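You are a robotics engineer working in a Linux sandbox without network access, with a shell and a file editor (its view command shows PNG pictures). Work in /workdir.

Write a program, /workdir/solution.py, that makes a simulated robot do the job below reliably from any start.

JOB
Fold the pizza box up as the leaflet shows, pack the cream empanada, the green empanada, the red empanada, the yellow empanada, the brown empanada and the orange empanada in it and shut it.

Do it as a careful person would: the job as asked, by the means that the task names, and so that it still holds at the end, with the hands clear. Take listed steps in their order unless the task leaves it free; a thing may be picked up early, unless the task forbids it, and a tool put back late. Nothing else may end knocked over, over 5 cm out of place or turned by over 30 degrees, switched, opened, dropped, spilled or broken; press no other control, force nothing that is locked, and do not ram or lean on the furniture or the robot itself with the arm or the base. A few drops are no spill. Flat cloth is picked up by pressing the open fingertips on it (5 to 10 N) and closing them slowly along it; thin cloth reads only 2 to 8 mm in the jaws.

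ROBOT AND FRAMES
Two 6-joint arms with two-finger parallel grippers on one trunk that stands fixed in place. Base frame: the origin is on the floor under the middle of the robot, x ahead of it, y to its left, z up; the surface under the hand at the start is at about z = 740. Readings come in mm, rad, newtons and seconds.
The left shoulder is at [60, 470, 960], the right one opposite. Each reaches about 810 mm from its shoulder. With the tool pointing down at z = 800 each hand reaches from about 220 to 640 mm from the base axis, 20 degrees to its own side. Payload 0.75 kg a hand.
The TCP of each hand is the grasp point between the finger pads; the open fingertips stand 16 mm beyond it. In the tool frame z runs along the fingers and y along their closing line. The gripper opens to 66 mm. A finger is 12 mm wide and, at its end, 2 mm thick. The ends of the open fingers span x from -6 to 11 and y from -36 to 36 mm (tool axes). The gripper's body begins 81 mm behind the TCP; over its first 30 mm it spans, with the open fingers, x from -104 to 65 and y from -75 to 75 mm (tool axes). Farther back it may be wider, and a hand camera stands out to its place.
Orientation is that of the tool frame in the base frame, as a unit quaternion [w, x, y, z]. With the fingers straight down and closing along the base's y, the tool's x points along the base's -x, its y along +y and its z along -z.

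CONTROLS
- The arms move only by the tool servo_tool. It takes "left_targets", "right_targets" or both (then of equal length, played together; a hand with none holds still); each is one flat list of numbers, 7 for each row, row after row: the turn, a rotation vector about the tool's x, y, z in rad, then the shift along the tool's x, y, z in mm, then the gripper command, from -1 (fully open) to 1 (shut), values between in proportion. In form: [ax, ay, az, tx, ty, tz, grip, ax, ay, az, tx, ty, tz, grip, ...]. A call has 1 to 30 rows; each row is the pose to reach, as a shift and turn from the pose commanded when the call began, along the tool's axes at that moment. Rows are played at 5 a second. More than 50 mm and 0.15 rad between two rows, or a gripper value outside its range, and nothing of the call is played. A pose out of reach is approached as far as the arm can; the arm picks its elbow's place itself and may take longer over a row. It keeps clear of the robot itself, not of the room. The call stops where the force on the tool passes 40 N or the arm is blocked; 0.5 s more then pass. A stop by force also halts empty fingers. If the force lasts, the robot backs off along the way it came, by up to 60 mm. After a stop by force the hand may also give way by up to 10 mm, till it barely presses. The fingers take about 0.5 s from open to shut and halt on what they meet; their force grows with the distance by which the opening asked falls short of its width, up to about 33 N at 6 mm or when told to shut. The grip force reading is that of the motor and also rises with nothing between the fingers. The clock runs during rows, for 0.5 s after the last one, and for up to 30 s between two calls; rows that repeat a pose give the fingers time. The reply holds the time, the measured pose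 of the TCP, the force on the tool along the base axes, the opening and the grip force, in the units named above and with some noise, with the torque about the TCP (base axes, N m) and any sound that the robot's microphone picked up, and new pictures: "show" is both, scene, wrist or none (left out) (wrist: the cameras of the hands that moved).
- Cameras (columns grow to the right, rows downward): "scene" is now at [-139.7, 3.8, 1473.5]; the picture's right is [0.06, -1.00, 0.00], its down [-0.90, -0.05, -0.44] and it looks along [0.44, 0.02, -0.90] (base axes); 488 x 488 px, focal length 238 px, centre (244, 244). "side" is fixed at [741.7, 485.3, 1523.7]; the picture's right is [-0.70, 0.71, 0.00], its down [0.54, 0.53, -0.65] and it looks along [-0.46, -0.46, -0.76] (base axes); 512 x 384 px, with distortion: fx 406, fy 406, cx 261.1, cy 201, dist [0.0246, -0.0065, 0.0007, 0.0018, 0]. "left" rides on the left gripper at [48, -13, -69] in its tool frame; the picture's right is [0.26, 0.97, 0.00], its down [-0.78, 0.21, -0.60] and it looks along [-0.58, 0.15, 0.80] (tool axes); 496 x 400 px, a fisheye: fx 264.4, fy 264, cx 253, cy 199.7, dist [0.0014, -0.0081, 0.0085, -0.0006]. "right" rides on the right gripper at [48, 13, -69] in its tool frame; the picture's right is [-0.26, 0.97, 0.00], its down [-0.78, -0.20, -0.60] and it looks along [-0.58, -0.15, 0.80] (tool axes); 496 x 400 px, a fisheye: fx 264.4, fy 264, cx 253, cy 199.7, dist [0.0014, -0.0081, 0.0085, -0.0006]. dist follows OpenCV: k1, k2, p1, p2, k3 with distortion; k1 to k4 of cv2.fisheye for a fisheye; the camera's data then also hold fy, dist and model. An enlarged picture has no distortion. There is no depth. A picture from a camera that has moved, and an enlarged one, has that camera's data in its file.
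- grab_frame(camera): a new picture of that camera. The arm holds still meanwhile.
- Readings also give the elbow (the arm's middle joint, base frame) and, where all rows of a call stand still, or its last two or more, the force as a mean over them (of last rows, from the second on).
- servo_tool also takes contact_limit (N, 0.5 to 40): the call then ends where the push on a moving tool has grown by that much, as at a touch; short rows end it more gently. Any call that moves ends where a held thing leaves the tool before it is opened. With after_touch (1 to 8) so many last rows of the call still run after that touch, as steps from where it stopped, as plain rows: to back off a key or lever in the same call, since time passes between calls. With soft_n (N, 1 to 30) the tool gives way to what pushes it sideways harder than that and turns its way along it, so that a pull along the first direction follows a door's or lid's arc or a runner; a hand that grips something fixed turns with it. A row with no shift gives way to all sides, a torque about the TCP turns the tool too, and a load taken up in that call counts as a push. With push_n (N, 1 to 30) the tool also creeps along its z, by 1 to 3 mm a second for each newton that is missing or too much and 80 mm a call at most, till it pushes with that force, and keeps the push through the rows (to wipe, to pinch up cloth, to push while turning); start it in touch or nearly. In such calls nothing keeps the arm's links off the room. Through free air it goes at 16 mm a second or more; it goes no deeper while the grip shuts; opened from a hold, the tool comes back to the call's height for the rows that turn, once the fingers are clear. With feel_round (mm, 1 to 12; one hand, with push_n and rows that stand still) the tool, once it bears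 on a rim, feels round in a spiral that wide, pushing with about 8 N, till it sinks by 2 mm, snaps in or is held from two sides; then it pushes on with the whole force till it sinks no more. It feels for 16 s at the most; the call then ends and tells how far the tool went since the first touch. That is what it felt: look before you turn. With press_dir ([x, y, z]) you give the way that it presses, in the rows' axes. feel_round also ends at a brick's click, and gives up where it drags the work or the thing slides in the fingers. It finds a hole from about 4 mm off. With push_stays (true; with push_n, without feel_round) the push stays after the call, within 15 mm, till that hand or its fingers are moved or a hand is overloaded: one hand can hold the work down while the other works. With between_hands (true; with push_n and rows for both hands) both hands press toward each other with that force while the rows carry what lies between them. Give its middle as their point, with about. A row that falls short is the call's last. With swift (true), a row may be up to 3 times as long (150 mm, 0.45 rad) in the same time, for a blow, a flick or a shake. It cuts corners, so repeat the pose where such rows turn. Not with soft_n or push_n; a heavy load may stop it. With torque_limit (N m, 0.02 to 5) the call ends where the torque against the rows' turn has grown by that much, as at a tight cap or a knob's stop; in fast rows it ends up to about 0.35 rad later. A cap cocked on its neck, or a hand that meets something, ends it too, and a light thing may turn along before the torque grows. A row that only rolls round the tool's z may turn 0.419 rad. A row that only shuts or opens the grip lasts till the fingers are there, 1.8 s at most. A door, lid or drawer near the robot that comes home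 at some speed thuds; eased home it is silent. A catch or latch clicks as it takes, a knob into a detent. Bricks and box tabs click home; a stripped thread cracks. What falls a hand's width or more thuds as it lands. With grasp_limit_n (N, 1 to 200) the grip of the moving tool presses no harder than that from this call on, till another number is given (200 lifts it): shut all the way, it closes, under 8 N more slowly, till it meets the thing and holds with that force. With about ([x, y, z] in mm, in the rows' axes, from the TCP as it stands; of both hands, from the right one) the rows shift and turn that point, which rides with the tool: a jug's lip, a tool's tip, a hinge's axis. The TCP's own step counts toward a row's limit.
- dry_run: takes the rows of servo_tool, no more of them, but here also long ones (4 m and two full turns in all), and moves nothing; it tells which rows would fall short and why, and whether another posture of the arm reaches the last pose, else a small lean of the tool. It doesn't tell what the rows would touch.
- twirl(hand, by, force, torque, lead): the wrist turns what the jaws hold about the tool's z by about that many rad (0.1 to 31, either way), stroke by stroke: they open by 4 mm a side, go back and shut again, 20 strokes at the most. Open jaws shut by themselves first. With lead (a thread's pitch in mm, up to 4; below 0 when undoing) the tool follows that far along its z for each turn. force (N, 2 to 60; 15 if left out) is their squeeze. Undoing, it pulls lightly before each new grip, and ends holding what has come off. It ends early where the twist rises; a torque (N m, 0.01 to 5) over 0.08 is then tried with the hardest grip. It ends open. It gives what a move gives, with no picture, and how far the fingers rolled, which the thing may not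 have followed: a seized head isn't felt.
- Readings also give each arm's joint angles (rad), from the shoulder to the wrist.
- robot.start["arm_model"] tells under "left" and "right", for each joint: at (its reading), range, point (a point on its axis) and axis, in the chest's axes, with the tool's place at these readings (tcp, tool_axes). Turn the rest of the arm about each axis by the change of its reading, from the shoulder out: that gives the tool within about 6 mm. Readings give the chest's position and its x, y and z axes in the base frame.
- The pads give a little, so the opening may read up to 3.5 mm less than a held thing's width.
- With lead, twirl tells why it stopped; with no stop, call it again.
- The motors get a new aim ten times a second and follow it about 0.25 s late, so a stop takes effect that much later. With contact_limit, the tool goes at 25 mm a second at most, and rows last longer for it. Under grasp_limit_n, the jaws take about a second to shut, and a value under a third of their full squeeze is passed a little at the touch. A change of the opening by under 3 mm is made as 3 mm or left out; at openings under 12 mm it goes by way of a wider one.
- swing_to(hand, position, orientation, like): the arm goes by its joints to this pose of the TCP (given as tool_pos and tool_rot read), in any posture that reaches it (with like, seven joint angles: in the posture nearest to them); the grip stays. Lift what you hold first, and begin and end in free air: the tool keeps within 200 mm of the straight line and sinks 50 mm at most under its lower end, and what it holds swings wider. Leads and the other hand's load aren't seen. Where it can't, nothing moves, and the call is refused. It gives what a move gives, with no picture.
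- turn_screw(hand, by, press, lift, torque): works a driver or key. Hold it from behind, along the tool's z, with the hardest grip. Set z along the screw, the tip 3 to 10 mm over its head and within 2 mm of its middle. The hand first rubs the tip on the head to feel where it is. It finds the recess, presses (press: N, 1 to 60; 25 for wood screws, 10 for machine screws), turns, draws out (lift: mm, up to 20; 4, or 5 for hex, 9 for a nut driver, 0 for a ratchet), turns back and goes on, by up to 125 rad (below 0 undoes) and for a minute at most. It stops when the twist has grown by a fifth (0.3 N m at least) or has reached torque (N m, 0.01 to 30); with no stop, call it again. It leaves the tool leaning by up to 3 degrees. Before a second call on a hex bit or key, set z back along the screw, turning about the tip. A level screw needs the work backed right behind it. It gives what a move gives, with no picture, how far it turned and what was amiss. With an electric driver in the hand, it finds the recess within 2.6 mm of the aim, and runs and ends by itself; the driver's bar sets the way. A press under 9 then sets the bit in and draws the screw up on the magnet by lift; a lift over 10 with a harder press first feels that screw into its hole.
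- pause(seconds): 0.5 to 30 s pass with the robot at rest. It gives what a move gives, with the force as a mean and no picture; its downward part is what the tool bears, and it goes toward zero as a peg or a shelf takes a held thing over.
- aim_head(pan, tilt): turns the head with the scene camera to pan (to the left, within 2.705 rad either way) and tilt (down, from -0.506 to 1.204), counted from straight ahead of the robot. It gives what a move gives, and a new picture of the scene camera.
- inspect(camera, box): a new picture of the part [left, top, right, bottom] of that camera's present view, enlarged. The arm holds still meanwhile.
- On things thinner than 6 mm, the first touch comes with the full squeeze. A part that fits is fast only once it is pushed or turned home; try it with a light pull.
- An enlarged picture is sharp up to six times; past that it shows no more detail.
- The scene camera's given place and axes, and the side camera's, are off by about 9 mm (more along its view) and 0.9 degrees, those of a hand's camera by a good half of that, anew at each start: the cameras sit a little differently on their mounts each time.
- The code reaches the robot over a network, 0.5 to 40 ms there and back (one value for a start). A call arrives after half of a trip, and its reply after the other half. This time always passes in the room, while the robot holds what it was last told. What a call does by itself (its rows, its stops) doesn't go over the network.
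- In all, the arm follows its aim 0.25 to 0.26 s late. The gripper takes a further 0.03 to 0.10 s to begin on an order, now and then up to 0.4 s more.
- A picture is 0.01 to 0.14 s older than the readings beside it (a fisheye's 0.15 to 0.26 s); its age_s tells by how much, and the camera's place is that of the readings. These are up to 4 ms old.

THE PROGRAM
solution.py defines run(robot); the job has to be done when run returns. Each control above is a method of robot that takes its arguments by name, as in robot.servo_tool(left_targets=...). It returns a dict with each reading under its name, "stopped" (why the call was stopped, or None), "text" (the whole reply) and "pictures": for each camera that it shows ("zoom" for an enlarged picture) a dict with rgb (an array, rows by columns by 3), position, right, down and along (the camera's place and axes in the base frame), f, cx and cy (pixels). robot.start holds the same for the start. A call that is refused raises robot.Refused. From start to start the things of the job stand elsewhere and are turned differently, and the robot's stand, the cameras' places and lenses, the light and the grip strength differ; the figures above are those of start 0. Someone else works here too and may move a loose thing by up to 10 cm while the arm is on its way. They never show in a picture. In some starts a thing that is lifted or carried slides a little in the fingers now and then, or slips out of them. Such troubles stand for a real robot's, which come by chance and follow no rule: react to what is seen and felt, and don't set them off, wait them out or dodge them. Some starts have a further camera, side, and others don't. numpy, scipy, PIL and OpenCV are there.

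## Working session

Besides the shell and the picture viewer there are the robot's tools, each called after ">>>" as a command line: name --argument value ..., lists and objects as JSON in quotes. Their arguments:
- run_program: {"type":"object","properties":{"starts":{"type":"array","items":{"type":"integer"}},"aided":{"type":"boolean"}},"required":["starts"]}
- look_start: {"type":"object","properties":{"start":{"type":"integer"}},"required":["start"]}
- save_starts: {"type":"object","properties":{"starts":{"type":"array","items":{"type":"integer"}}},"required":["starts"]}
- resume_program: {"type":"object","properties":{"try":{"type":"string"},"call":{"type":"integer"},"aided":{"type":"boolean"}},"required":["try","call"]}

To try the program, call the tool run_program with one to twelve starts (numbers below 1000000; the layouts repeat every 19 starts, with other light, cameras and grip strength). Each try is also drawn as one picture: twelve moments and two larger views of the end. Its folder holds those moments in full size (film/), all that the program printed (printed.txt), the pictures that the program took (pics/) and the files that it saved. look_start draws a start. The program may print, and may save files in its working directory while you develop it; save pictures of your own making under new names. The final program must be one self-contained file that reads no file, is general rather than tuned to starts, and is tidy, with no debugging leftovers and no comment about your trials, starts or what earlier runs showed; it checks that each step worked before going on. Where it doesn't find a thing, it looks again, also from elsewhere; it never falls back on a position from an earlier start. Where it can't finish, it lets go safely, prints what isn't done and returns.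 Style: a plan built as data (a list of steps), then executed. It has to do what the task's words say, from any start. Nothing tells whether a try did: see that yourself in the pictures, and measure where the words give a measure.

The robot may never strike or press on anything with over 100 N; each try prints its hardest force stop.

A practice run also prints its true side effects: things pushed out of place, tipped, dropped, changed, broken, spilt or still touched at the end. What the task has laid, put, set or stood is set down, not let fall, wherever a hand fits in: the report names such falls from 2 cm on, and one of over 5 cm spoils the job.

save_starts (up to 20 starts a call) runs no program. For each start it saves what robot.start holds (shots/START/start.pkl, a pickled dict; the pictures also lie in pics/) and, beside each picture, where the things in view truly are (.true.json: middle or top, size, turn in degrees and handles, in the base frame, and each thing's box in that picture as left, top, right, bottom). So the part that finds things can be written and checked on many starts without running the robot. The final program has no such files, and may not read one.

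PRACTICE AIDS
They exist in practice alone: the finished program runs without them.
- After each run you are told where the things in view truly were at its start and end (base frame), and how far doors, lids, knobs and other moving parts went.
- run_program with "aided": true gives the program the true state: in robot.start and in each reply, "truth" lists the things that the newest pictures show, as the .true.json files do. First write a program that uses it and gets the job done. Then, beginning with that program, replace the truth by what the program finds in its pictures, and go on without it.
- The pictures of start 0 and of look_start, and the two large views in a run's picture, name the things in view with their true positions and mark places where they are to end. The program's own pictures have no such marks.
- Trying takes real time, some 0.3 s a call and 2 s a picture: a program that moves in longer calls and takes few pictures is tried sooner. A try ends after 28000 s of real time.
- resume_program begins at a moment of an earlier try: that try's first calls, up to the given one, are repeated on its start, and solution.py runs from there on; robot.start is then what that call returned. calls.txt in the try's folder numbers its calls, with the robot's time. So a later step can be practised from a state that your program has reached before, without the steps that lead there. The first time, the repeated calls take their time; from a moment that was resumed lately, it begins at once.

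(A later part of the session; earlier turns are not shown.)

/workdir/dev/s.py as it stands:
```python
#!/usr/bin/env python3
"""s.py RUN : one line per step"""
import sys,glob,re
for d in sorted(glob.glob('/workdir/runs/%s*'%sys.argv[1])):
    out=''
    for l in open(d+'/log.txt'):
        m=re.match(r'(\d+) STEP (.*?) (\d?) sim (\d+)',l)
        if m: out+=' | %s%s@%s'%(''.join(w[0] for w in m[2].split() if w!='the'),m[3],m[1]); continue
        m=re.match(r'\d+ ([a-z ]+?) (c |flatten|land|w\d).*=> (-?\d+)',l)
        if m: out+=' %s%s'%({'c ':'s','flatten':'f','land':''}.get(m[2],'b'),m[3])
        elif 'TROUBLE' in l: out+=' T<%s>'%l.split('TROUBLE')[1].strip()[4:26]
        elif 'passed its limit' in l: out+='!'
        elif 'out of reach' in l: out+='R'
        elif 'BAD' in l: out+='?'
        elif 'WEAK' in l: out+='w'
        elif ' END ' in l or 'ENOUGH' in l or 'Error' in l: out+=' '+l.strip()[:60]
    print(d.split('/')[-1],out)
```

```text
truly, at the end (base frame, mm): pizza box middle [364.0, -52.0, 741.0], turned -176.0 degrees; empanada middle [416.0, -100.0, 753.0], turned 94.0 degrees; pizza box inside top [364.0, -54.0, 743.0], turned -176.0 degrees; empanada middle [314.0, -108.0, 753.0], turned 98.0 degrees; empanada middle [365.0, -99.0, 753.0], turned 91.0 degrees; empanada middle [410.0, -14.0, 753.0], turned 98.0 degrees; empanada middle [363.0, -10.0, 753.0], turned -87.0 degrees; empanada middle [313.0, -22.0, 753.0], turned 95.0 degrees; baking sheet middle [588.0, 238.0, 744.0], turned -162.0 degrees; pizza box wall top middle [357.0, 51.0, 790.0], turned to 86.4 degrees (shut 90.0, open 0.0); pizza box front wall middle [356.0, 55.0, 766.0], turned to 89.4 degrees (shut 90.0, open 0.0); pizza box inner wall middle [357.0, 48.0, 766.0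], turned to 92.7 degrees (shut 90.0, open 0.0); pizza box right front ear middle [284.0, 46.0, 766.0], turned to 89.6 degrees (shut 90.0, open 0.0); pizza box left front ear middle [429.0, 56.0, 766.0], turned to 89.6 degrees (shut 90.0, open 0.0); pizza box lid flap middle [357.0, 43.0, 763.0], turned to 85.3 degrees (shut 90.0, open 0.0)
truly, parts that move: pizza box front wall turns from 90 (shut) to 0 (open) degrees: -0 at the start, -9.8 to 92.2 on the way, 89.4 at the end; pizza box wall top turns from 90 (shut) to 0 (open) degrees: 0 at the start, -0.2 to 88.8 on the way, 86.4 at the end; pizza box inner wall turns from 90 (shut) to 0 (open) degrees: 0 at the start, 0 to 139 on the way, 92.7 at the end; pizza box right front ear turns from 90 (shut) to 0 (open) degrees: -0 at the start, -37.9 to 152.3 on the way, 89.6 at the end; pizza box right side turns from 90 (shut) to 0 (open) degrees: -0 at the start, -0.1 to 150.6 on the way, 89.5 at the end; pizza box left front ear turns from 90 (shut) to 0 (open) degrees: -0 at the start, -37.5 to 131.4 on the way, 89.6 at the end; pizza box left side turns from 90 (shut) to 0 (open) degrees: -0 at the start, -0.1 to 150.7 on the way, 89.5 at the end; pizza box back wall turns from 90 (shut) to 0 (open) degrees: -0.1 at the start, -5.4 to 90.5 on the way, 87.5 at the end
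0 troubles

start 42: the program ran to its end; ended at 913 s after 626 calls; force stops 5, the hardest at 46 N; side effects: none; picture: runs/138_start42/film.png
truly, at the start (base frame, mm): pizza box middle [359.0, -200.0, 741.0], turned 179.0 degrees; empanada middle [427.0, 194.0, 754.0], turned -91.0 degrees; pizza box inside top [359.0, -201.0, 743.0], turned 179.0 degrees; empanada middle [436.0, 292.0, 754.0], turned -101.0 degrees; empanada middle [505.0, 187.0, 754.0], turned -98.0 degrees; empanada middle [514.0, 285.0, 754.0], turned -88.0 degrees; empanada middle [582.0, 179.0, 754.0], turned -90.0 degrees; empanada middle [592.0, 278.0, 754.0], turned -99.0 degrees; pizza box front wall middle [360.0, -69.0, 741.0], turned to -0.0 degrees (shut 90.0, open 0.0); pizza box wall top middle [360.0, -42.0, 741.0], turned to 0.0 degrees (shut 90.0, open 0.0); pizza box inner wall middle [360.0, -15.0, 741.0], turned to 0.0 degrees (shut 90.0, open 0.0); pizza box right front ear middle [234.0, -66.0, 741.0], turned to -0.0 degrees (shut 90.0, open 0.0); pizza box left front ear middle [485.0, -69.0, 741.0], turned to -0.0 degrees (shut 90.0, open 0.0); pizza box right side middle [233.0, -199.0, 741.0], turned to 0.0 degrees (shut 90.0, open 0.0); baking sheet middle [508.0, 236.0, 744.0], turned -95.0 degrees; pizza box left side middle [484.0, -201.0, 741.0], turned to 0.0 degrees (shut 90.0, open 0.0)
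truly, at the end (base frame, mm): pizza box middle [355.0, -262.0, 742.0], turned -177.0 degrees; empanada middle [427.0, 194.0, 754.0], turned -91.0 degrees; pizza box inside top [355.0, -264.0, 743.0], turned -177.0 degrees; empanada middle [436.0, 292.0, 754.0], turned -101.0 degrees; empanada middle [505.0, 187.0, 754.0], turned -98.0 degrees; empanada middle [514.0, 285.0, 754.0], turned -88.0 degrees; empanada middle [582.0, 179.0, 754.0], turned -90.0 degrees; empanada middle [592.0, 278.0, 754.0], turned -99.0 degrees; pizza box lid flap middle [373.0, -639.0, 742.0], turned to 0.0 degrees (shut 90.0, open 0.0); pizza box right lid wing middle [252.0, -527.0, 742.0], turned to 0.1 degrees (shut 90.0, open 0.0); pizza box lid middle [368.0, -518.0, 741.0], turned to 0.0 degrees (shut 90.0, open 0.0); pizza box right back ear middle [278.0, -380.0, 770.0], turned to 66.5 degrees (shut 90.0, open 0.0); pizza box left lid wing middle [484.0, -516.0, 742.0], turned to 0.1 degrees (shut 90.0, open 0.0); baking sheet middle [508.0, 236.0, 744.0], turned -95.0 degrees; pizza box back wall middle [362.0, -393.0, 741.0], turned to -0.0 degrees (shut 90.0, open 0.0); pizza box left back ear middle [440.0, -371.0, 768.0], turned to 69.6 degrees (shut 90.0, open 0.0)
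truly, parts that move: pizza box front wall turns from 90 (shut) to 0 (open) degrees: -0 at the start, -10.9 to 22.9 on the way, 7.1 at the end; pizza box wall top turns from 90 (shut) to 0 (open) degrees: 0 at the start, 0 to 15.5 on the way, 3.6 at the end; pizza box inner wall turns from 90 (shut) to 0 (open) degrees: 0 at the start, 0 to 115.9 on the way, 66.8 at the end; pizza box right front ear turns from 90 (shut) to 0 (open) degrees: -0 at the start, -29.4 to 150.1 on the way, 76.1 at the end; pizza box left front ear turns from 90 (shut) to 0 (open) degrees: -0 at the start, -19.9 to 133.8 on the way, 67.9 at the end; pizza box right side turns from 90 (shut) to 0 (open) degrees: 0 at the start, -0.1 to 148.4 on the way, 77.3 at the end; pizza box left side turns from 90 (shut) to 0 (open) degrees: 0 at the start, -0.1 to 145.1 on the way, 82.7 at the end; pizza box back wall turns from 90 (shut) to 0 (open) degrees: -0 at the start, -7 to 2.8 on the way, -0 at the end
Stopped, because the front wall does not stay up. Not done: raise the front wall; roll the
4 troubles

start 44: the program ran to its end; ended at 1887 s after 1314 calls; force stops 5, the hardest at 54 N; side effects: none; picture: runs/138_start44/film.png
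truly, at the start (base frame, mm): pizza box middle [321.0, -353.0, 741.0], turned -152.0 degrees; empanada middle [517.0, 99.0, 754.0], turned 46.0 degrees; pizza box inside top [322.0, -355.0, 743.0], turned -152.0 degrees; empanada middle [444.0, 34.0, 754.0], turned 36.0 degrees; empanada middle [466.0, 158.0, 754.0], turned 39.0 degrees; empanada middle [392.0, 92.0, 754.0], turned 49.0 degrees; empanada middle [414.0, 216.0, 754.0], turned 47.0 degrees; empanada middle [340.0, 150.0, 754.0], turned 38.0 degrees; pizza box left front ear middle [369.0, -177.0, 741.0], turned to -0.0 degrees (shut 90.0, open 0.0); pizza box left side middle [432.0, -294.0, 741.0], turned to 0.0 degrees (shut 90.0, open 0.0); pizza box front wall middle [260.0, -238.0, 741.0], turned to -0.0 degrees (shut 90.0, open 0.0); pizza box wall top middle [247.0, -214.0, 741.0], turned to 0.0 degrees (shut 90.0, open 0.0); pizza box inner wall middle [234.0, -191.0, 741.0], turned to 0.0 degrees (shut 90.0, open 0.0); baking sheet middle [430.0, 124.0, 744.0], turned 42.0 degrees; pizza box right front ear middle [148.0, -296.0, 741.0], turned to -0.0 degrees (shut 90.0, open 0.0); pizza box left back ear middle [494.0, -409.0, 741.0], turned to 0.0 degrees (shut 90.0, open 0.0)
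truly, at the end (base frame, mm): pizza box middle [307.0, -48.0, 741.0], turned -161.0 degrees; empanada middle [369.0, -82.0, 753.0], turned -63.0 degrees; pizza box inside top [308.0, -50.0, 743.0], turned -161.0 degrees; empanada middle [272.0, -111.0, 753.0], turned 107.0 degrees; empanada middle [321.0, -90.0, 753.0], turned 107.0 degrees; empanada middle [350.0, -9.0, 753.0], turned -71.0 degrees; empanada middle [299.0, -11.0, 753.0], turned 111.0 degrees; empanada middle [248.0, -27.0, 753.0], turned 111.0 degrees; right succulent trough middle [485.0, 535.0, 798.0], turned -90.0 degrees; baking sheet middle [445.0, 152.0, 744.0], turned 38.0 degrees; pizza box left front ear middle [340.0, 73.0, 765.0], turned to 89.6 degrees (shut 90.0, open 0.0); pizza box wall top middle [273.0, 50.0, 790.0], turned to 82.5 degrees (shut 90.0, open 0.0); pizza box front wall middle [272.0, 53.0, 766.0], turned to 89.5 degrees (shut 90.0, open 0.0); pizza box inner wall middle [274.0, 46.0, 767.0], turned to 96.5 degrees (shut 90.0, open 0.0)
truly, parts that move: pizza box left front ear turns from 90 (shut) to 0 (open) degrees: -0 at the start, -74.1 to 133.4 on the way, 89.6 at the end; pizza box left side turns from 90 (shut) to 0 (open) degrees: 0 at the start, -0.1 to 159.5 on the way, 91.4 at the end; pizza box front wall turns from 90 (shut) to 0 (open) degrees: -0 at the start, -3.2 to 90.6 on the way, 89.5 at the end; pizza box wall top turns from 90 (shut) to 0 (open) degrees: 0 at the start, -0.1 to 84.5 on the way, 82.5 at the end; pizza box inner wall turns from 90 (shut) to 0 (open) degrees: 0 at the start, 0 to 135.4 on the way, 96.5 at the end; pizza box right front ear turns from 90 (shut) to 0 (open) degrees: -0 at the start, -38 to 143.9 on the way, 89.6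 at the end; pizza box left back ear turns from 90 (shut) to 0 (open) degrees: 0 at the start, -74.1 to 165.3 on the way, 88.2 at the end; pizza box right lid wing turns from 90 (shut) to 0 (open) degrees: 0 at the start, 0 to 156.6 on the way, 88.3 at the end
Stopped, because the lid does not come down. Not done: shut the lid.
5 troubles

start 45: the program ran to its end; ended at 968 s after 638 calls; force stops 1, the hardest at 40 N; side effects: none; picture: runs/138_start45/film.png
truly, at the start (base frame, mm): pizza box middle [482.0, -235.0, 741.0], turned -160.0 degrees; empanada middle [377.0, 183.0, 754.0], turned -141.0 degrees; pizza box inside top [483.0, -237.0, 743.0], turned -160.0 degrees; empanada middle [458.0, 239.0, 754.0], turned -151.0 degrees; empanada middle [421.0, 119.0, 754.0], turned -148.0 degrees; empanada middle [503.0, 175.0, 754.0], turned -138.0 degrees; empanada middle [466.0, 55.0, 754.0], turned -140.0 degrees; empanada middle [547.0, 111.0, 754.0], turned -149.0 degrees; baking sheet middle [461.0, 148.0, 744.0], turned -145.0 degrees; pizza box right front ear middle [318.0, -155.0, 741.0], turned to -0.0 degrees (shut 90.0, open 0.0); pizza box inner wall middle [418.0, -62.0, 741.0], turned to 0.0 degrees (shut 90.0, open 0.0); pizza box wall top middle [427.0, -87.0, 741.0], turned to 0.0 degrees (shut 90.0, open 0.0); pizza box front wall middle [437.0, -113.0, 741.0], turned to -0.0 degrees (shut 90.0, open 0.0); pizza box right side middle [364.0, -279.0, 741.0], turned to 0.0 degrees (shut 90.0, open 0.0); pizza box left front ear middle [554.0, -68.0, 741.0], turned to -0.0 degrees (shut 90.0, open 0.0)
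truly, at the end (base frame, mm): pizza box middle [384.0, -266.0, 742.0], turned 180.0 degrees; empanada middle [377.0, 183.0, 754.0], turned -141.0 degrees; pizza box inside top [384.0, -268.0, 743.0], turned 180.0 degrees; empanada middle [458.0, 239.0, 754.0], turned -151.0 degrees; empanada middle [421.0, 119.0, 754.0], turned -148.0 degrees; empanada middle [503.0, 175.0, 754.0], turned -138.0 degrees; empanada middle [466.0, 55.0, 754.0], turned -140.0 degrees; empanada middle [547.0, 111.0, 754.0], turned -149.0 degrees; pizza box lid flap middle [384.0, -643.0, 742.0], turned to 0.1 degrees (shut 90.0, open 0.0); pizza box right lid wing middle [268.0, -525.0, 742.0], turned to 0.0 degrees (shut 90.0, open 0.0); pizza box lid middle [384.0, -522.0, 741.0], turned to 0.0 degrees (shut 90.0, open 0.0); pizza box right back ear middle [308.0, -377.0, 766.0], turned to 73.3 degrees (shut 90.0, open 0.0); pizza box left lid wing middle [500.0, -525.0, 742.0], turned to 0.1 degrees (shut 90.0, open 0.0); pizza box back wall middle [384.0, -397.0, 741.0], turned to -0.0 degrees (shut 90.0, open 0.0); pizza box left back ear middle [464.0, -379.0, 769.0], turned to 69.4 degrees (shut 90.0, open 0.0); baking sheet middle [461.0, 148.0, 744.0], turned -145.0 degrees
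truly, parts that move: pizza box right front ear turns from 90 (shut) to 0 (open) degrees: -0 at the start, -30.3 to 145.4 on the way, 74.1 at the end; pizza box inner wall turns from 90 (shut) to 0 (open) degrees: 0 at the start, 0 to 130.2 on the way, 73.1 at the end; pizza box wall top turns from 90 (shut) to 0 (open) degrees: 0 at the start, 0 to 15.6 on the way, 3.7 at the end; pizza box front wall turns from 90 (shut) to 0 (open) degrees: -0 at the start, -6.4 to 3.7 on the way, 0.7 at the end; pizza box right side turns from 90 (shut) to 0 (open) degrees: 0 at the start, -0.1 to 148.7 on the way, 87.8 at the end; pizza box left front ear turns from 90 (shut) to 0 (open) degrees: -0 at the start, -21.4 to 137.8 on the way, 70 at the end; pizza box right lid wing turns from 90 (shut) to 0 (open) degrees: 0 at the start, 0 to 0 on the way, 0 at the end; pizza box right back ear turns from 90 (shut) to 0 (open) degrees: 0 at the start, -30.4 to 144 on the way, 73.3 at the end
Stopped, because the front wall does not stay up. Not done: raise the front wall; roll the
4 troubles

start 46: the program ran to its end; ended at 1290 s after 913 calls; force stops 1, the hardest at 40 N; side effects: none; picture: runs/138_start46/film.png
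truly, at the start (base frame, mm): pizza box middle [410.0, -341.0, 742.0], turned 173.0 degrees; empanada middle [356.0, 41.0, 756.0], turned -160.0 degrees; pizza box inside top [410.0, -343.0, 743.0], turned 173.0 degrees; empanada middle [451.0, 69.0, 755.0], turned -170.0 degrees; empanada middle [378.0, -34.0, 756.0], turned -167.0 degrees; empanada middle [473.0, -6.0, 756.0], turned -157.0 degrees; empanada middle [400.0, -109.0, 757.0], turned -159.0 degrees; empanada middle [494.0, -81.0, 757.0], turned -168.0 degrees; baking sheet middle [425.0, -19.0, 746.0], turned -164.0 degrees; pizza box front wall middle [426.0, -211.0, 742.0], turned to 0.0 degrees (shut 90.0, open 0.0); pizza box wall top middle [429.0, -184.0, 742.0], turned to -0.0 degrees (shut 90.0, open 0.0); pizza box right side middle [285.0, -326.0, 742.0], turned to 0.0 degrees (shut 90.0, open 0.0); pizza box inner wall middle [432.0, -157.0, 742.0], turned to -0.0 degrees (shut 90.0, open 0.0); pizza box right front ear middle [301.0, -195.0, 742.0], turned to -0.0 degrees (shut 90.0, open 0.0); pizza box left side middle [535.0, -356.0, 742.0], turned to -0.0 degrees (shut 90.0, open 0.0); pizza box left front ear middle [550.0, -224.0, 742.0], turned to -0.0 degrees (shut 90.0, open 0.0)
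truly, at the end (base frame, mm): pizza box middle [306.0, -291.0, 742.0], turned -167.0 degrees; empanada middle [366.0, 37.0, 754.0], turned -154.0 degrees; pizza box inside top [306.0, -292.0, 743.0], turned -167.0 degrees; empanada middle [457.0, 73.0, 754.0], turned -164.0 degrees; empanada middle [394.0, -36.0, 754.0], turned -161.0 degrees; empanada middle [486.0, 1.0, 754.0], turned -151.0 degrees; empanada middle [423.0, -108.0, 754.0], turned -153.0 degrees; empanada middle [515.0, -72.0, 754.0], turned -162.0 degrees; pizza box right lid wing middle [249.0, -569.0, 742.0], turned to 0.1 degrees (shut 90.0, open 0.0); pizza box lid middle [362.0, -541.0, 741.0], turned to 0.0 degrees (shut 90.0, open 0.0); pizza box lid flap middle [388.0, -659.0, 742.0], turned to 0.4 degrees (shut 90.0, open 0.0); pizza box right back ear middle [252.0, -417.0, 769.0], turned to 72.6 degrees (shut 90.0, open 0.0); pizza box left lid wing middle [476.0, -519.0, 742.0], turned to 0.2 degrees (shut 90.0, open 0.0); pizza box back wall middle [334.0, -418.0, 741.0], turned to -0.0 degrees (shut 90.0, open 0.0); right succulent trough middle [585.0, 485.0, 798.0], turned -90.0 degrees; pizza box left back ear middle [407.0, -384.0, 767.0], turned to 67.6 degrees (shut 90.0, open 0.0)
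truly, parts that move: pizza box front wall turns from 90 (shut) to 0 (open) degrees: 0 at the start, -9.2 to 4.3 on the way, 0 at the end; pizza box wall top turns from 90 (shut) to 0 (open) degrees: -0 at the start, -0.1 to 29.2 on the way, 13.1 at the end; pizza box right side turns from 90 (shut) to 0 (open) degrees: 0 at the start, -0.1 to 144.5 on the way, 80.8 at the end; pizza box inner wall turns from 90 (shut) to 0 (open) degrees: -0 at the start, -0.1 to 109.1 on the way, 61.7 at the end; pizza box right front ear turns from 90 (shut) to 0 (open) degrees: -0 at the start, -21.5 to 145.8 on the way, 73.6 at the end; pizza box left side turns from 90 (shut) to 0 (open) degrees: -0 at the start, -0.1 to 153.6 on the way, 85.2 at the end; pizza box left front ear turns from 90 (shut) to 0 (open) degrees: -0 at the start, -51.6 to 132.8 on the way, 67.2 at the end; pizza box back wall turns from 90 (shut) to 0 (open) degrees: 0 at the start, -6.4 to 3.9 on the way, -0 at the end
Stopped, because the box could not be slid into reach. Not done: raise the front wall; rol
4 troubles

start 48: the program ran to its end; ended at 1640 s after 1168 calls; force stops 1, the hardest at 40 N; side effects: none; picture: runs/138_start48/film.png
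truly, at the start (base frame, mm): pizza box middle [332.0, -224.0, 741.0], turned 157.0 degrees; empanada middle [414.0, 202.0, 754.0], turned -164.0 degrees; pizza box inside top [331.0, -225.0, 743.0], turned 157.0 degrees; empanada middle [510.0, 223.0, 754.0], turned -174.0 degrees; empanada middle [430.0, 126.0, 754.0], turned -171.0 degrees; empanada middle [526.0, 146.0, 754.0], turned -161.0 degrees; empanada middle [446.0, 50.0, 754.0], turned -163.0 degrees; empanada middle [542.0, 70.0, 754.0], turned -172.0 degrees; pizza box front wall middle [384.0, -104.0, 741.0], turned to -0.0 degrees (shut 90.0, open 0.0); pizza box wall top middle [395.0, -78.0, 741.0], turned to 0.0 degrees (shut 90.0, open 0.0); pizza box inner wall middle [405.0, -54.0, 741.0], turned to 0.0 degrees (shut 90.0, open 0.0); pizza box right front ear middle [269.0, -52.0, 741.0], turned to -0.0 degrees (shut 90.0, open 0.0); pizza box right side middle [217.0, -174.0, 741.0], turned to 0.0 degrees (shut 90.0, open 0.0); pizza box left front ear middle [500.0, -152.0, 741.0], turned to -0.0 degrees (shut 90.0, open 0.0); pizza box left side middle [447.0, -273.0, 741.0], turned to 0.0 degrees (shut 90.0, open 0.0); baking sheet middle [478.0, 138.0, 744.0], turned -168.0 degrees
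truly, at the end (base frame, mm): pizza box middle [338.0, -133.0, 741.0], turned -176.0 degrees; empanada middle [392.0, -170.0, 753.0], turned 98.0 degrees; pizza box inside top [338.0, -135.0, 743.0], turned -176.0 degrees; empanada middle [295.0, -172.0, 753.0], turned -86.0 degrees; empanada middle [342.0, -169.0, 753.0], turned -88.0 degrees; empanada middle [389.0, -88.0, 753.0], turned 94.0 degrees; empanada middle [335.0, -93.0, 753.0], turned 98.0 degrees; empanada middle [287.0, -98.0, 753.0], turned 98.0 degrees; right succulent trough middle [485.0, 635.0, 798.0], turned -90.0 degrees; baking sheet middle [478.0, 138.0, 744.0], turned -168.0 degrees
truly, parts that move: pizza box front wall turns from 90 (shut) to 0 (open) degrees: -0 at the start, -4.6 to 90.6 on the way, 89.5 at the end; pizza box wall top turns from 90 (shut) to 0 (open) degrees: 0 at the start, -0.1 to 81 on the way, 79.1 at the end; pizza box inner wall turns from 90 (shut) to 0 (open) degrees: 0 at the start, 0 to 136.6 on the way, 99.9 at the end; pizza box right front ear turns from 90 (shut) to 0 (open) degrees: -0 at the start, -24 to 146.4 on the way, 89.6 at the end; pizza box right side turns from 90 (shut) to 0 (open) degrees: 0 at the start, -0.1 to 144.6 on the way, 91.5 at the end; pizza box left front ear turns from 90 (shut) to 0 (open) degrees: -0 at the start, -73 to 137.8 on the way, 89.6 at the end; pizza box left side turns from 90 (shut) to 0 (open) degrees: 0 at the start, -0.1 to 159.3 on the way, 89.6 at the end; pizza box back wall turns from 90 (shut) to 0 (open) degrees: -0 at the start, -5.7 to 90.6 on the way, 87.5 at the end
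0 troubles

start 51: the program ran to its end; ended at 1794 s after 1273 calls; force stops 2, the hardest at 59 N; side effects: none; picture: runs/138_start51/film.png
truly, at the start (base frame, mm): pizza box middle [342.0, -364.0, 741.0], turned 163.0 degrees; empanada middle [469.0, 148.0, 754.0], turned 176.0 degrees; pizza box inside top [342.0, -365.0, 743.0], turned 163.0 degrees; empanada middle [566.0, 135.0, 754.0], turned 166.0 degrees; empanada middle [458.0, 71.0, 754.0], turned 169.0 degrees; empanada middle [556.0, 57.0, 754.0], turned 179.0 degrees; empanada middle [447.0, -6.0, 754.0], turned 177.0 degrees; empanada middle [545.0, -20.0, 754.0], turned 168.0 degrees; pizza box wall top middle [388.0, -212.0, 741.0], turned to 0.0 degrees (shut 90.0, open 0.0); pizza box front wall middle [380.0, -238.0, 741.0], turned to -0.0 degrees (shut 90.0, open 0.0); pizza box inner wall middle [395.0, -186.0, 741.0], turned to 0.0 degrees (shut 90.0, open 0.0); pizza box right front ear middle [260.0, -201.0, 741.0], turned to -0.0 degrees (shut 90.0, open 0.0); pizza box left front ear middle [500.0, -273.0, 741.0], turned to -0.0 degrees (shut 90.0, open 0.0); pizza box right side middle [222.0, -327.0, 741.0], turned to 0.0 degrees (shut 90.0, open 0.0); baking sheet middle [507.0, 66.0, 744.0], turned 172.0 degrees; pizza box left side middle [462.0, -400.0, 741.0], turned to 0.0 degrees (shut 90.0, open 0.0)
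truly, at the end (base frame, mm): pizza box middle [343.0, -205.0, 741.0], turned -172.0 degrees; empanada middle [399.0, -245.0, 753.0], turned 104.0 degrees; pizza box inside top [343.0, -207.0, 743.0], turned -172.0 degrees; empanada middle [299.0, -253.0, 753.0], turned 97.0 degrees; empanada middle [350.0, -245.0, 753.0], turned 100.0 degrees; empanada middle [392.0, -153.0, 753.0], turned 101.0 degrees; empanada middle [336.0, -158.0, 753.0], turned -81.0 degrees; empanada middle [290.0, -165.0, 753.0], turned 99.0 degrees; right succulent trough middle [485.0, 535.0, 798.0], turned -90.0 degrees; pizza box right back ear middle [285.0, -318.0, 765.0], turned to 89.5 degrees (shut 90.0, open 0.0); pizza box back wall middle [358.0, -312.0, 766.0], turned to 87.5 degrees (shut 90.0, open 0.0); pizza box left back ear middle [431.0, -296.0, 765.0], turned to 89.4 degrees (shut 90.0, open 0.0)
truly, parts that move: pizza box wall top turns from 90 (shut) to 0 (open) degrees: 0 at the start, -0.3 to 86.5 on the way, 84.8 at the end; pizza box front wall turns from 90 (shut) to 0 (open) degrees: -0 at the start, -6.7 to 92.5 on the way, 89.4 at the end; pizza box inner wall turns from 90 (shut) to 0 (open) degrees: 0 at the start, 0 to 131.5 on the way, 94.4 at the end; pizza box right front ear turns from 90 (shut) to 0 (open) degrees: -0 at the start, -60.7 to 148.3 on the way, 89.6 at the end; pizza box left front ear turns from 90 (shut) to 0 (open) degrees: -0 at the start, -40.9 to 135.9 on the way, 89.6 at the end; pizza box right side turns from 90 (shut) to 0 (open) degrees: 0 at the start, -0.1 to 155.4 on the way, 89 at the end; pizza box left side turns from 90 (shut) to 0 (open) degrees: 0 at the start, -0.1 to 151.7 on the way, 90.4 at the end; pizza box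 lid turns from 90 (shut) to 0 (open) degrees: 0 at the start, -3.7 to 94.4 on the way, 94.4 at the end
1 troubles

start 52: the program ran to its end; ended at 1037 s after 710 calls; force stops 2, the hardest at 49 N; side effects: none; picture: runs/138_start52/film.png
truly, at the start (base frame, mm): pizza box middle [379.0, -256.0, 742.0], turned 167.0 degrees; empanada middle [325.0, 106.0, 756.0], turned -159.0 degrees; pizza box inside top [379.0, -258.0, 743.0], turned 167.0 degrees; empanada middle [419.0, 134.0, 755.0], turned -169.0 degrees; empanada middle [347.0, 31.0, 757.0], turned -166.0 degrees; empanada middle [442.0, 59.0, 756.0], turned -156.0 degrees; empanada middle [369.0, -44.0, 757.0], turned -158.0 degrees; empanada middle [464.0, -16.0, 757.0], turned -167.0 degrees; pizza box front wall middle [409.0, -129.0, 742.0], turned to 0.0 degrees (shut 90.0, open 0.0); pizza box right side middle [257.0, -227.0, 742.0], turned to 0.0 degrees (shut 90.0, open 0.0); pizza box wall top middle [416.0, -102.0, 742.0], turned to -0.0 degrees (shut 90.0, open 0.0); baking sheet middle [394.0, 46.0, 746.0], turned -163.0 degrees; pizza box right front ear middle [288.0, -99.0, 742.0], turned to -0.0 degrees (shut 90.0, open 0.0); pizza box inner wall middle [422.0, -76.0, 742.0], turned to -0.0 degrees (shut 90.0, open 0.0); pizza box left side middle [502.0, -285.0, 742.0], turned to -0.0 degrees (shut 90.0, open 0.0); pizza box back wall middle [349.0, -384.0, 742.0], turned to 0.0 degrees (shut 90.0, open 0.0)
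truly, at the end (base frame, mm): pizza box middle [330.0, -302.0, 742.0], turned -177.0 degrees; empanada middle [332.0, 110.0, 754.0], turned -158.0 degrees; pizza box inside top [330.0, -304.0, 743.0], turned -177.0 degrees; empanada middle [425.0, 142.0, 754.0], turned -168.0 degrees; empanada middle [356.0, 36.0, 754.0], turned -165.0 degrees; empanada middle [450.0, 68.0, 754.0], turned -155.0 degrees; empanada middle [381.0, -38.0, 754.0], turned -156.0 degrees; empanada middle [474.0, -7.0, 754.0], turned -166.0 degrees; pizza box lid flap middle [347.0, -679.0, 742.0], turned to 0.5 degrees (shut 90.0, open 0.0); pizza box lid middle [342.0, -558.0, 742.0], turned to -0.0 degrees (shut 90.0, open 0.0); pizza box right lid wing middle [226.0, -567.0, 742.0], turned to 0.2 degrees (shut 90.0, open 0.0); pizza box right back ear middle [256.0, -415.0, 769.0], turned to 76.5 degrees (shut 90.0, open 0.0); pizza box left lid wing middle [458.0, -556.0, 742.0], turned to 0.1 degrees (shut 90.0, open 0.0); pizza box back wall middle [336.0, -433.0, 742.0], turned to 0.0 degrees (shut 90.0, open 0.0); pizza box left back ear middle [414.0, -412.0, 768.0], turned to 68.7 degrees (shut 90.0, open 0.0); right succulent trough middle [585.0, 535.0, 798.0], turned -90.0 degrees
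truly, parts that move: pizza box front wall turns from 90 (shut) to 0 (open) degrees: 0 at the start, -6.2 to 4 on the way, 0.2 at the end; pizza box right side turns from 90 (shut) to 0 (open) degrees: 0 at the start, -0.1 to 143 on the way, 81.2 at the end; pizza box wall top turns from 90 (shut) to 0 (open) degrees: -0 at the start, -0.1 to 14.1 on the way, 0.6 at the end; pizza box right front ear turns from 90 (shut) to 0 (open) degrees: -0 at the start, -20 to 142.9 on the way, 75.3 at the end; pizza box inner wall turns from 90 (shut) to 0 (open) degrees: -0 at the start, -0.1 to 131.7 on the way, 75 at the end; pizza box left side turns from 90 (shut) to 0 (open) degrees: -0 at the start, -0 to 159.4 on the way, 84.4 at the end; pizza box back wall turns from 90 (shut) to 0 (open) degrees: 0 at the start, -6.4 to 8.6 on the way, 0 at the end; pizza box left front ear turns from 90 (shut) to 0 (open) degrees: -0 at the start, -72.7 to 133.6 on the way, 68.2 at the end
Stopped, because the front wall does not stay up. Not done: raise the front wall; roll the
4 troubles

start 54: the program ran to its end; ended at 802 s after 531 calls; force stops 7, the hardest at 51 N; side effects: none; picture: runs/138_start54/film.png
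truly, at the start (base frame, mm): pizza box middle [378.0, -296.0, 741.0], turned 151.0 degrees; empanada middle [421.0, 47.0, 754.0], turned 6.0 degrees; pizza box inside top [377.0, -298.0, 743.0], turned 151.0 degrees; empanada middle [323.0, 44.0, 754.0], turned -4.0 degrees; empanada middle [419.0, 125.0, 754.0], turned -1.0 degrees; empanada middle [320.0, 122.0, 754.0], turned 9.0 degrees; empanada middle [416.0, 203.0, 754.0], turned 7.0 degrees; empanada middle [318.0, 200.0, 754.0], turned -2.0 degrees; baking sheet middle [370.0, 122.0, 744.0], turned 2.0 degrees; pizza box right front ear middle [332.0, -120.0, 741.0], turned to -0.0 degrees (shut 90.0, open 0.0); pizza box right side middle [268.0, -236.0, 741.0], turned to 0.0 degrees (shut 90.0, open 0.0); pizza box front wall middle [441.0, -182.0, 741.0], turned to -0.0 degrees (shut 90.0, open 0.0); pizza box wall top middle [454.0, -158.0, 741.0], turned to 0.0 degrees (shut 90.0, open 0.0); pizza box inner wall middle [467.0, -134.0, 741.0], turned to 0.0 degrees (shut 90.0, open 0.0); pizza box right back ear middle [206.0, -350.0, 741.0], turned to 0.0 degrees (shut 90.0, open 0.0); pizza box left front ear middle [552.0, -241.0, 741.0], turned to -0.0 degrees (shut 90.0, open 0.0)
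truly, at the end (base frame, mm): pizza box middle [505.0, -530.0, 742.0], turned -177.0 degrees; empanada middle [421.0, 47.0, 754.0], turned 6.0 degrees; pizza box inside top [505.0, -532.0, 743.0], turned -177.0 degrees; empanada middle [323.0, 44.0, 754.0], turned -4.0 degrees; empanada middle [419.0, 125.0, 754.0], turned -1.0 degrees; empanada middle [320.0, 122.0, 754.0], turned 9.0 degrees; empanada middle [416.0, 203.0, 754.0], turned 7.0 degrees; empanada middle [318.0, 200.0, 754.0], turned -2.0 degrees; pizza box right back ear middle [406.0, -665.0, 765.0], turned to -4.4 degrees (shut 90.0, open 0.0); pizza box right side middle [401.0, -535.0, 766.0], turned to 84.0 degrees (shut 90.0, open 0.0); pizza box right lid wing middle [402.0, -795.0, 742.0], turned to 0.1 degrees (shut 90.0, open 0.0); pizza box right front ear middle [393.0, -403.0, 765.0], turned to -1.5 degrees (shut 90.0, open 0.0); pizza box back wall middle [512.0, -660.0, 742.0], turned to -0.0 degrees (shut 90.0, open 0.0); baking sheet middle [370.0, 122.0, 744.0], turned 2.0 degrees; right succulent trough middle [535.0, 635.0, 798.0], turned -90.0 degrees; pizza box lid middle [518.0, -786.0, 741.0], turned to -0.0 degrees (shut 90.0, open 0.0)
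truly, parts that move: pizza box right front ear turns from 90 (shut) to 0 (open) degrees: -0 at the start, -19.8 to 43 on the way, -1.5 at the end; pizza box right side turns from 90 (shut) to 0 (open) degrees: 0 at the start, -0.1 to 142.9 on the way, 84 at the end; pizza box front wall turns from 90 (shut) to 0 (open) degrees: -0 at the start, -3.6 to 4.4 on the way, 0.1 at the end; pizza box wall top turns from 90 (shut) to 0 (open) degrees: 0 at the start, -0.1 to 2.1 on the way, 0.6 at the end; pizza box inner wall turns from 90 (shut) to 0 (open) degrees: 0 at the start, 0 to 1.2 on the way, 1.2 at the end; pizza box right back ear turns from 90 (shut) to 0 (open) degrees: 0 at the start, -18.8 to 7.1 on the way, -4.4 at the end; pizza box left front ear turns from 90 (shut) to 0 (open) degrees: -0 at the start, -72.1 to 2.9 on the way, -9.7 at the end; pizza box left lid wing turns from 90 (shut) to 0 (open) degrees: 0 at the start, 0 to 0.2 on the way, 0.2 at the end
Stopped, because the box is not where it was. Not done: turn the near front ear in; turn t
5 troubles
```

```bash
cd /workdir; ls runs | tail -12 | tr '\n' ' '
```

```text
138_start38 138_start39 138_start40 138_start41 138_start42 138_start44 138_start45 138_start46 138_start48 138_start51 138_start52 138_start54 
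```

```bash
cd /workdir && python3 dev/s.py 138 | sed -E 's/ \| (fb|dbcos)@[0-9]+//g; s/ \| p.e@[0-9]+//g; s/138_start//'
```

```text
38  | lfbe@15 s2 s15 | sfs@69 s28 | rfs@98 s28 f59 f83 | lnfe@160RRR s12RRRRRRRRR s8RRRRRRRRRRR s8RRRRRRRRR s8RRRRRRRRRRRR s8RRRRRRRRRRRRR s8 T<near front ear does no> | lnfe1@344 s24 | sns@410 s31 | rns@439 s34 f70 f88 | tnfei@503 73 | tnbei@538 72 | tfbei@560 69 | tffei@580 70 | ciw@600 s12 s27 f59 | rfw@666 | rfwo@698 | tfbei@798 94 | tnbei@817 96 | bbwu@837 | bfwu@880 b53 | ffwi@895 f94 | bnwu@917 b54 | fnwi@945 f96 | ffi@966 b59 | rbw@981 | sbts@996 T<green empanada is not > | pge1@1047 T<red empanada is not wh> | pre1@1086 T<red empanada is not wh> | pre2@1098 T<red empanada is not wh> | pre3@1110 T<red empanada is not wh> 1126 END sim 1606 real 2547 [335 -56 8 t0] fs=89 ns=89' fw=9
39  | lfbe@16 s2 s15 | sfs@83 s28 | rfs@112 s28 f65 f77? f93 | lnfe@194 s17 | sns@248 s30 | rns@276 s29 f66 f73 f76 f86 | tnfei@381 74 | tnbei@402 71 | tfbei@424 68 | tffei@455 70 | ciw@475 s18 s41 f79 | rfw@543 | rfwo@575 | tfbei@685 89 | tnbei@704 94 | bbwu@724 | bfwu@769 b51 | ffwi@784 f93 | bnwu@808 b40 | fnwi@836 f87 f104 | ffi@877 b54 | rbw@892 | sbts@907 | ce@1084 | sl@1096?? 1191 END sim 1712 real 2873 [356 -68 4 t0] fs=90 ns=91 fw=93
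40  | lfbe@16 s10 s22 | sfs@85 s33 | rfs@114 s27 f55 f78? f95 | lnfe@202 s18 | sns@232 s31 | rns@259 s28 f66 f78? f90 | tnfei@345 72 | tnbei@366RRRR 70 | tfbei@388 70 | tffei@408 70 | ciw@428 s22 s25 f62 | rfw@495 | rfwo@537 | tfbei@626 91 | tnbei@645 95 | bbwu@676 | bfwu@721 b51 | ffwi@736 f91 | bnwu@759 b38 | fnwi@788 f79 f104 | ffi@830 b56 | rbw@845 | sbts@860 T<red empanada has slipp> | pre1@943 T<yellow empanada has sl> | pye1@987 | ce@1067 | sl@1079???? 1144 END sim 1638 real 2713 [330 -144 7 t0] fs=90 ns=90 fw=9
41  | lfbe@16 s17 | sfs@58 s29 | rfs@86 s33 f65 f87 | lnfe@149 s11 s19 | sns@220! s28 s41 | rns@270! f61 f74R f89 | tnfei@364 78 | tnbei@399 70 | tfbei@421 72 | tffei@464 67 | ciw@484 s15 s36 f83 | rfw@552 | rfwo@582 | tfbei@692 93 | tnbei@711 96 | bbwu@731 | bfwu@774 b46 | ffwi@789 f90 | bnwu@811 b40 | fnwi@840 f90 | ffi@861 b61 | rbw@876 | sbts@891 | ce@1061 | sl@1073?? 1130 END sim 1640 real 2726 [364 -52 4 t0] fs=90 ns=90 fw=91
42  | lfbe@15 s20 | sfs@45 s29 | rfs@75 s32 f62 f82 | lnfe@143 s11 s19 | sns@210 s30 | rns@238 s32 f68 f85 | tnfei@302 76 | tnbei@324 68 | tfbei@346 70 | tffei@366 68 | ciw@398 s11 s30 f70 | rfw@470! T<hands press too hard a> | rfw1@494?!! T<hands press too hard a> | rfw2@524!ww T<box is not where it wa> | rfw3@562! T<front wall does not st> 626 END sim 913 real 1436 [355 -262 3 t0] fs=83 ns=77 front=
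44  | lfbe@16 s11 s25 | sfs@71 s36 | rfs@99 s29! f55 f80? f95 | lnfe@195 s15 | sns@248! s27 | rns@277 s32! f79 f79 f86 | tnfei@397 72 | tnbei@432 78 | tfbei@454 68 | tffei@474 66 | ciw@494 s15 s52 f81 | rfw@561 | rfwo@602 | tfbei@698 87 | tnbei@717 98 | bbwu@737 | bfwu@781 b43 | ffwi@796 f91 | bnwu@830 b54 | fnwi@869 f93 | ffi@891 b55 | rbw@906 | sbts@921 T<orange empanada has sl> | poe1@1122 | ce@1152 | sl@1164?w T<box is not where it wa> | sl1@1191R?w T<box is not where it wa> | sl2@1230!!? T<lid does not come down> | sl3@1271?R?? T<lid does not come down> 1314 END sim 1887 real 3130 [307 -48 19 t0] fs=91' ns=91' fw
45  | lfbe@16 s15 | sfs@57 s33 | rfs@86 s28 f61 f84 | lnfe@150 s15 | sns@204 s29 | rns@233! s28 f62 f78 f88 | tnfei@317 74 | tnbei@338 74 | tfbei@360 71 | tffei@390 70 | ciw@422 s16 s48 f76 | rfw@494 T<front wall does not st> | rfw1@525 T<front wall does not st> | rfw2@561 T<front wall does not st> | rfw3@597 T<front wall does not st> 638 END sim 968 real 1529 [384 -266 0 t0] fs=82 ns=88 top=4 
46  | lfbe@49 s18 | sfs@79 s29 | rfs@108 s29 f71!? f89 | lnfe@189 s10 s21 | sns@260 s37 | rns@289 s34 f65 f75 f79 f85 | tnfei@394 74 | tnbei@415 73 | tfbei@448 69 | tffei@468 67 | ciw@488 s13 s26 f74 | rfw@562 T<box could not be slid > | rfw1@646 T<box could not be slid > | rfw2@735 T<box could not be slid > | rfw3@822 T<box could not be slid > 913 END sim 1290 real 2269 [306 -291 13 t0] fs=85 ns=81 top=
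48  | lfbe@16ww s3 s20 | sfs@121 s37 | rfs@149 s47 f58 f76? f92 | lnfe@229 s16 | sns@273 s30 | rns@304 s30w? f64 f84 | tnfei@395 73 | tnbei@429 76 | tfbei@452 69 | tffei@472 70 | ciw@492 s18 s50 f82 | rfw@562 | rfwo@592 | tfbei@690 90 | tnbei@709 96 | bbwu@729 | bfwu@774 b46 | ffwi@789 f94 | bnwu@810 b54 | fnwi@839 f96 | ffi@860 b50 | rbw@875 | sbts@890 | ce@1087 | sl@1099!??? 1168 END sim 1640 real 2742 [338 -133 4 t0] fs=90 ns=92 fw=9
51  | lfbe@16 s21 | sfs@69 s39 | rfs@97! f66 f89 | lnfe@169 s16 | sns@222 s29 | rns@252 s34 f68? f90 | tnfei@318 75 | tnbei@353RRR 69 | tfbei@383 69 | tffei@403 69 | ciw@446 s18 s36 f75 | rfw@517 | rfwo@548 | tfbei@666 89 | tnbei@685 95 | bbwu@716 | bfwu@759 b52 | ffwi@787 f96 | bnwu@823 b50 | fnwi@849 f92 | ffi@883 b51 | rbw@898 | sbts@913 | ce@1160 | sl@1172?w T<box is not where it wa> | sl1@1199!?? 1273 END sim 1794 real 3006 [343 -205 8 t0] fs=90 ns=89' fw=
52  | lfbe@47 s14 | sfs@90 s28 | rfs@119 s24 f61 f77? f91 | lnfe@201 s15 | sns@231 s27 | rns@263 s30 f62 f84 | tnfei@328 74 | tnbei@349 78 | tfbei@381 70 | tffei@401 67 | ciw@421 s1 s1 s2! s20! s36 f73 | rfw@557? T<front wall does not st> | rfw1@599 T<front wall does not st> | rfw2@634 T<front wall does not st> | rfw3@670 T<front wall does not st> 710 END sim 1037 real 1703 [330 -302 3 t0] fs=84 ns=81 inner
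54  | lfbe@16 s1 s2 s14 | sfs@128 s26 | rfs@156 s23 f29! f82? f92 | lnfe@251 s13 | sns@280!! s24 | rns@334 s24!!!! f70 T<near side does not sta> | rns1@447 f83 | tnfei@483w T<box is not where it wa> | tnfei1@492w T<box is not where it wa> | tnfei2@504w T<box is not where it wa> | tnfei3@516w T<box is not where it wa> 531 END sim 802 real 1210 [505 -530 3 t0] fs=92 ns=84 ffe=-1
```

```bash
cd /workdir && cat dev/l.sh; sh dev/l.sh 138_start45 494 561 150; sh dev/l.sh 138_start42 470 524 150; sh dev/l.sh 138_start52 557 600 150
```

```text
#!/bin/sh
# l.sh RUN from to [width]
awk -v a=$2 -v b=$3 '$1>=a && $1<=b' /workdir/runs/$1*/log.txt | sed 's/  */ /g; s/\. / /g; s/\.\]/]/g; s/\[ /[/g; s/(the readings are.*//; s/stopped in row/row/; s/the force on the tool passed its//' | cut -c1-${4:-190}
494 look right 0.56 [7.3 1.9 -2.4] [-0.5 0.2 -3 ]
494 measure inner 76/73
494 inner flatten to 135 d26 w18/18 g0 F 7,17 9,18 4,20 7,21 8,23 => 76 [388 -261 0 t0] fs=82 ns=88 top=4 inner=73 ffe=70 nfe=74 fbe=70' nbe=73
494 STEP raise the front wall sim 766 real 1182 [388 -261 0 t0] fs=82 ns=88 top=4 inner=73 ffe=70 nfe=74 fbe=70 nbe=73
494 arranged [386.7 -261.8 0.1] strain 2.6 crowd 0.0
497 track 0.64 [387 -262] 0 err [-1.2 -1 ] 0.1
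499 look right 0.62 [2.1 1 0.9] [-0.5 -0.1 -2.9]
511 track 0.64 [388 -262] -0 err [-0.8 -0.9] -0.1
513 look left 0.56 [-3.9 12.1 20.4] [-1.5 1.6 3 ]
523 track 0.66 [386 -263] 0 err [-0.9 -1 ] 0.1
525 look right 0.65 [3.3 1.7 -1.5] [-0.8 -0.2 -3 ]
525 measure front 2/1 inner 74/73 ffe 70/70 nfe 73/74
525 TROUBLE the front wall does not stay up
525 STEP raise the front wall 1 sim 807 real 1256 [387 -262 0 t0] fs=82 ns=88 top=4 inner=73 ffe=70 nfe=74 fbe=70 nbe=73
530 track 0.70 [386 -263] 0 err [-0.9 -0.8] 0.2
530 arranged [386.1 -262.8 0.2] strain 2.7 crowd 0.0
533 track 0.64 [386 -263] 0 err [-1.1 -0.8] 0.1
535 look right 0.62 [2 1 0.6] [-0.5 -0.1 -2.8]
547 track 0.63 [389 -262] -0 err [-1 -0.5] -0.1
549 look left 0.57 [-4.9 9.8 22.3] [-1.6 1.9 2.9]
559 track 0.65 [387 -263] -0 err [-0.8 -0.4] -0.1
561 look right 0.65 [3.2 1.2 -1.6] [-0.7 -0.2 -3 ]
561 measure front 3/1 inner 74/73 ffe 69/70 nfe 73/74
561 TROUBLE the front wall does not stay up
561 STEP raise the front wall 2 sim 858 real 1348 [388 -263 0 t0] fs=82 ns=88 top=4 inner=73 ffe=70 nfe=74 fbe=70 nbe=73
470 look right 0.62 [5.5 7.3 -0.7] [-3.1 -2.7 1.4]
470 measure inner 70/67
470 inner flatten to 135 d18 w14/13 g0 F 8,16 9,16 9,15 3,26 8,22 => 70 [378 -233 15 t0] fs=81 ns=77 top=4 inner=67 ffe=68 nfe=76 fbe=70' nbe=67
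470 STEP raise the front wall sim 699 real 1081 [378 -233 15 t0] fs=81 ns=77 top=4 inner=67 ffe=68 nfe=76 fbe=70 nbe=67
470 arranged [380.6 -237.8 15 ] strain 3.0 crowd 0.0
473 track 0.63 [381 -238] 15 err [2.5 -4.8] -0.1
475 look right 0.65 [2.8 3.2 -0.4] [-4 -1.9 2 ]
488 track 0.63 [381 -238] 15 err [1.9 -4.6] -0.1
490 look left 0.57 [16.5 2.2 -15.6] [-2.3 2.4 4.4]
492 ! row 4 (left hand):  limit at 44 N 
492 TROUBLE the hands press too hard at the front wall
494 STEP raise the front wall 1 sim 730 real 1128 [379 -236 15 t0] fs=81 ns=77 top=4 inner=67 ffe=68 nfe=76 fbe=70 nbe=67
501 track 0.75 [382 -241] 15 err [2.7 -4.9] -0.0
501 measure front 1/0 inner 68/? ffe 66/68 nfe 75/76
501 arranged [381.7 -240.9 15 ] strain 3.0 crowd 0.0
504 track 0.64 [381 -241] 15 err [2.3 -4.8] -0.0
506 look right 0.67 [3.1 1.6 -3.2] [-4.1 -2.3 1.7]
506 measure front 17/0 BAD inner 60/67 ffe 67/68 nfe 74/76
518 track 0.60 [384 -240] 15 err [2.9 -5.2] -0.1
520 look left 0.56 [17 1 -16.8] [-2.2 2.1 4.7]
521 ! row 7 (left hand):  limit at 44 N 
522 ! row 8 (left hand):  limit at 44 N 
522 TROUBLE the hands press too hard at the front wall
524 STEP raise the front wall 2 sim 770 real 1195 [381 -238 15 t0] fs=81 ns=77 top=4 inner=67 ffe=68 nfe=76 fbe=70 nbe=67
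557 look right 0.60 [7.1 -3.6 -0.6] [2.2 4.2 -2.8]
557 measure inner 73/73
557 inner flatten to 135 d20 w14/14 g0 F 7,15 8,15 8,16 7,23 10,20 => 73 [428 -381 2 t0] fs=84 ns=81 inner=73 ffe=68 nfe=75 fbe=69' nbe=77
557 STEP raise the front wall sim 822 real 1331 [428 -381 2 t0] fs=84 ns=81 inner=73 ffe=68 nfe=75 fbe=69 nbe=77
560 track 0.70 [421 -381] 2 err [-6.9 0.1] -0.0
562 look right 0.65 [4.6 1.5 2.4] [3.6 3.1 -2.8]
570 track 0.68 [309 -294] 4 err [-7.8 -0.3] 0.1
570 arranged [309.2 -294.3 4.1] strain 0.7 crowd 0.0
572 track 0.60 [310 -294] 4 err [-7.4 -0.5] -0.1
574 look right 0.63 [3.4 1.2 3.1] [2.5 4 -2.8]
585 track 0.58 [310 -294] 4 err [-7.8 -0.5] -0.0
587 look left 0.56 [5.4 10 -1.2] [0.2 0.1 -0.9]
597 track 0.60 [313 -297] 3 err [-6.8 -0.2] 0.5
599 look right 0.63 [3.5 -0.9 -0.3] [1.6 3.8 -2.9]
599 measure front 16/0 BAD inner 60/75 ffe 67/68 nfe 74/75
599 TROUBLE the front wall does not stay up
599 STEP raise the front wall 1 sim 880 real 1435 [320 -297 3 t0] fs=84 ns=81 inner=75 ffe=68 nfe=75 fbe=69 nbe=77
```

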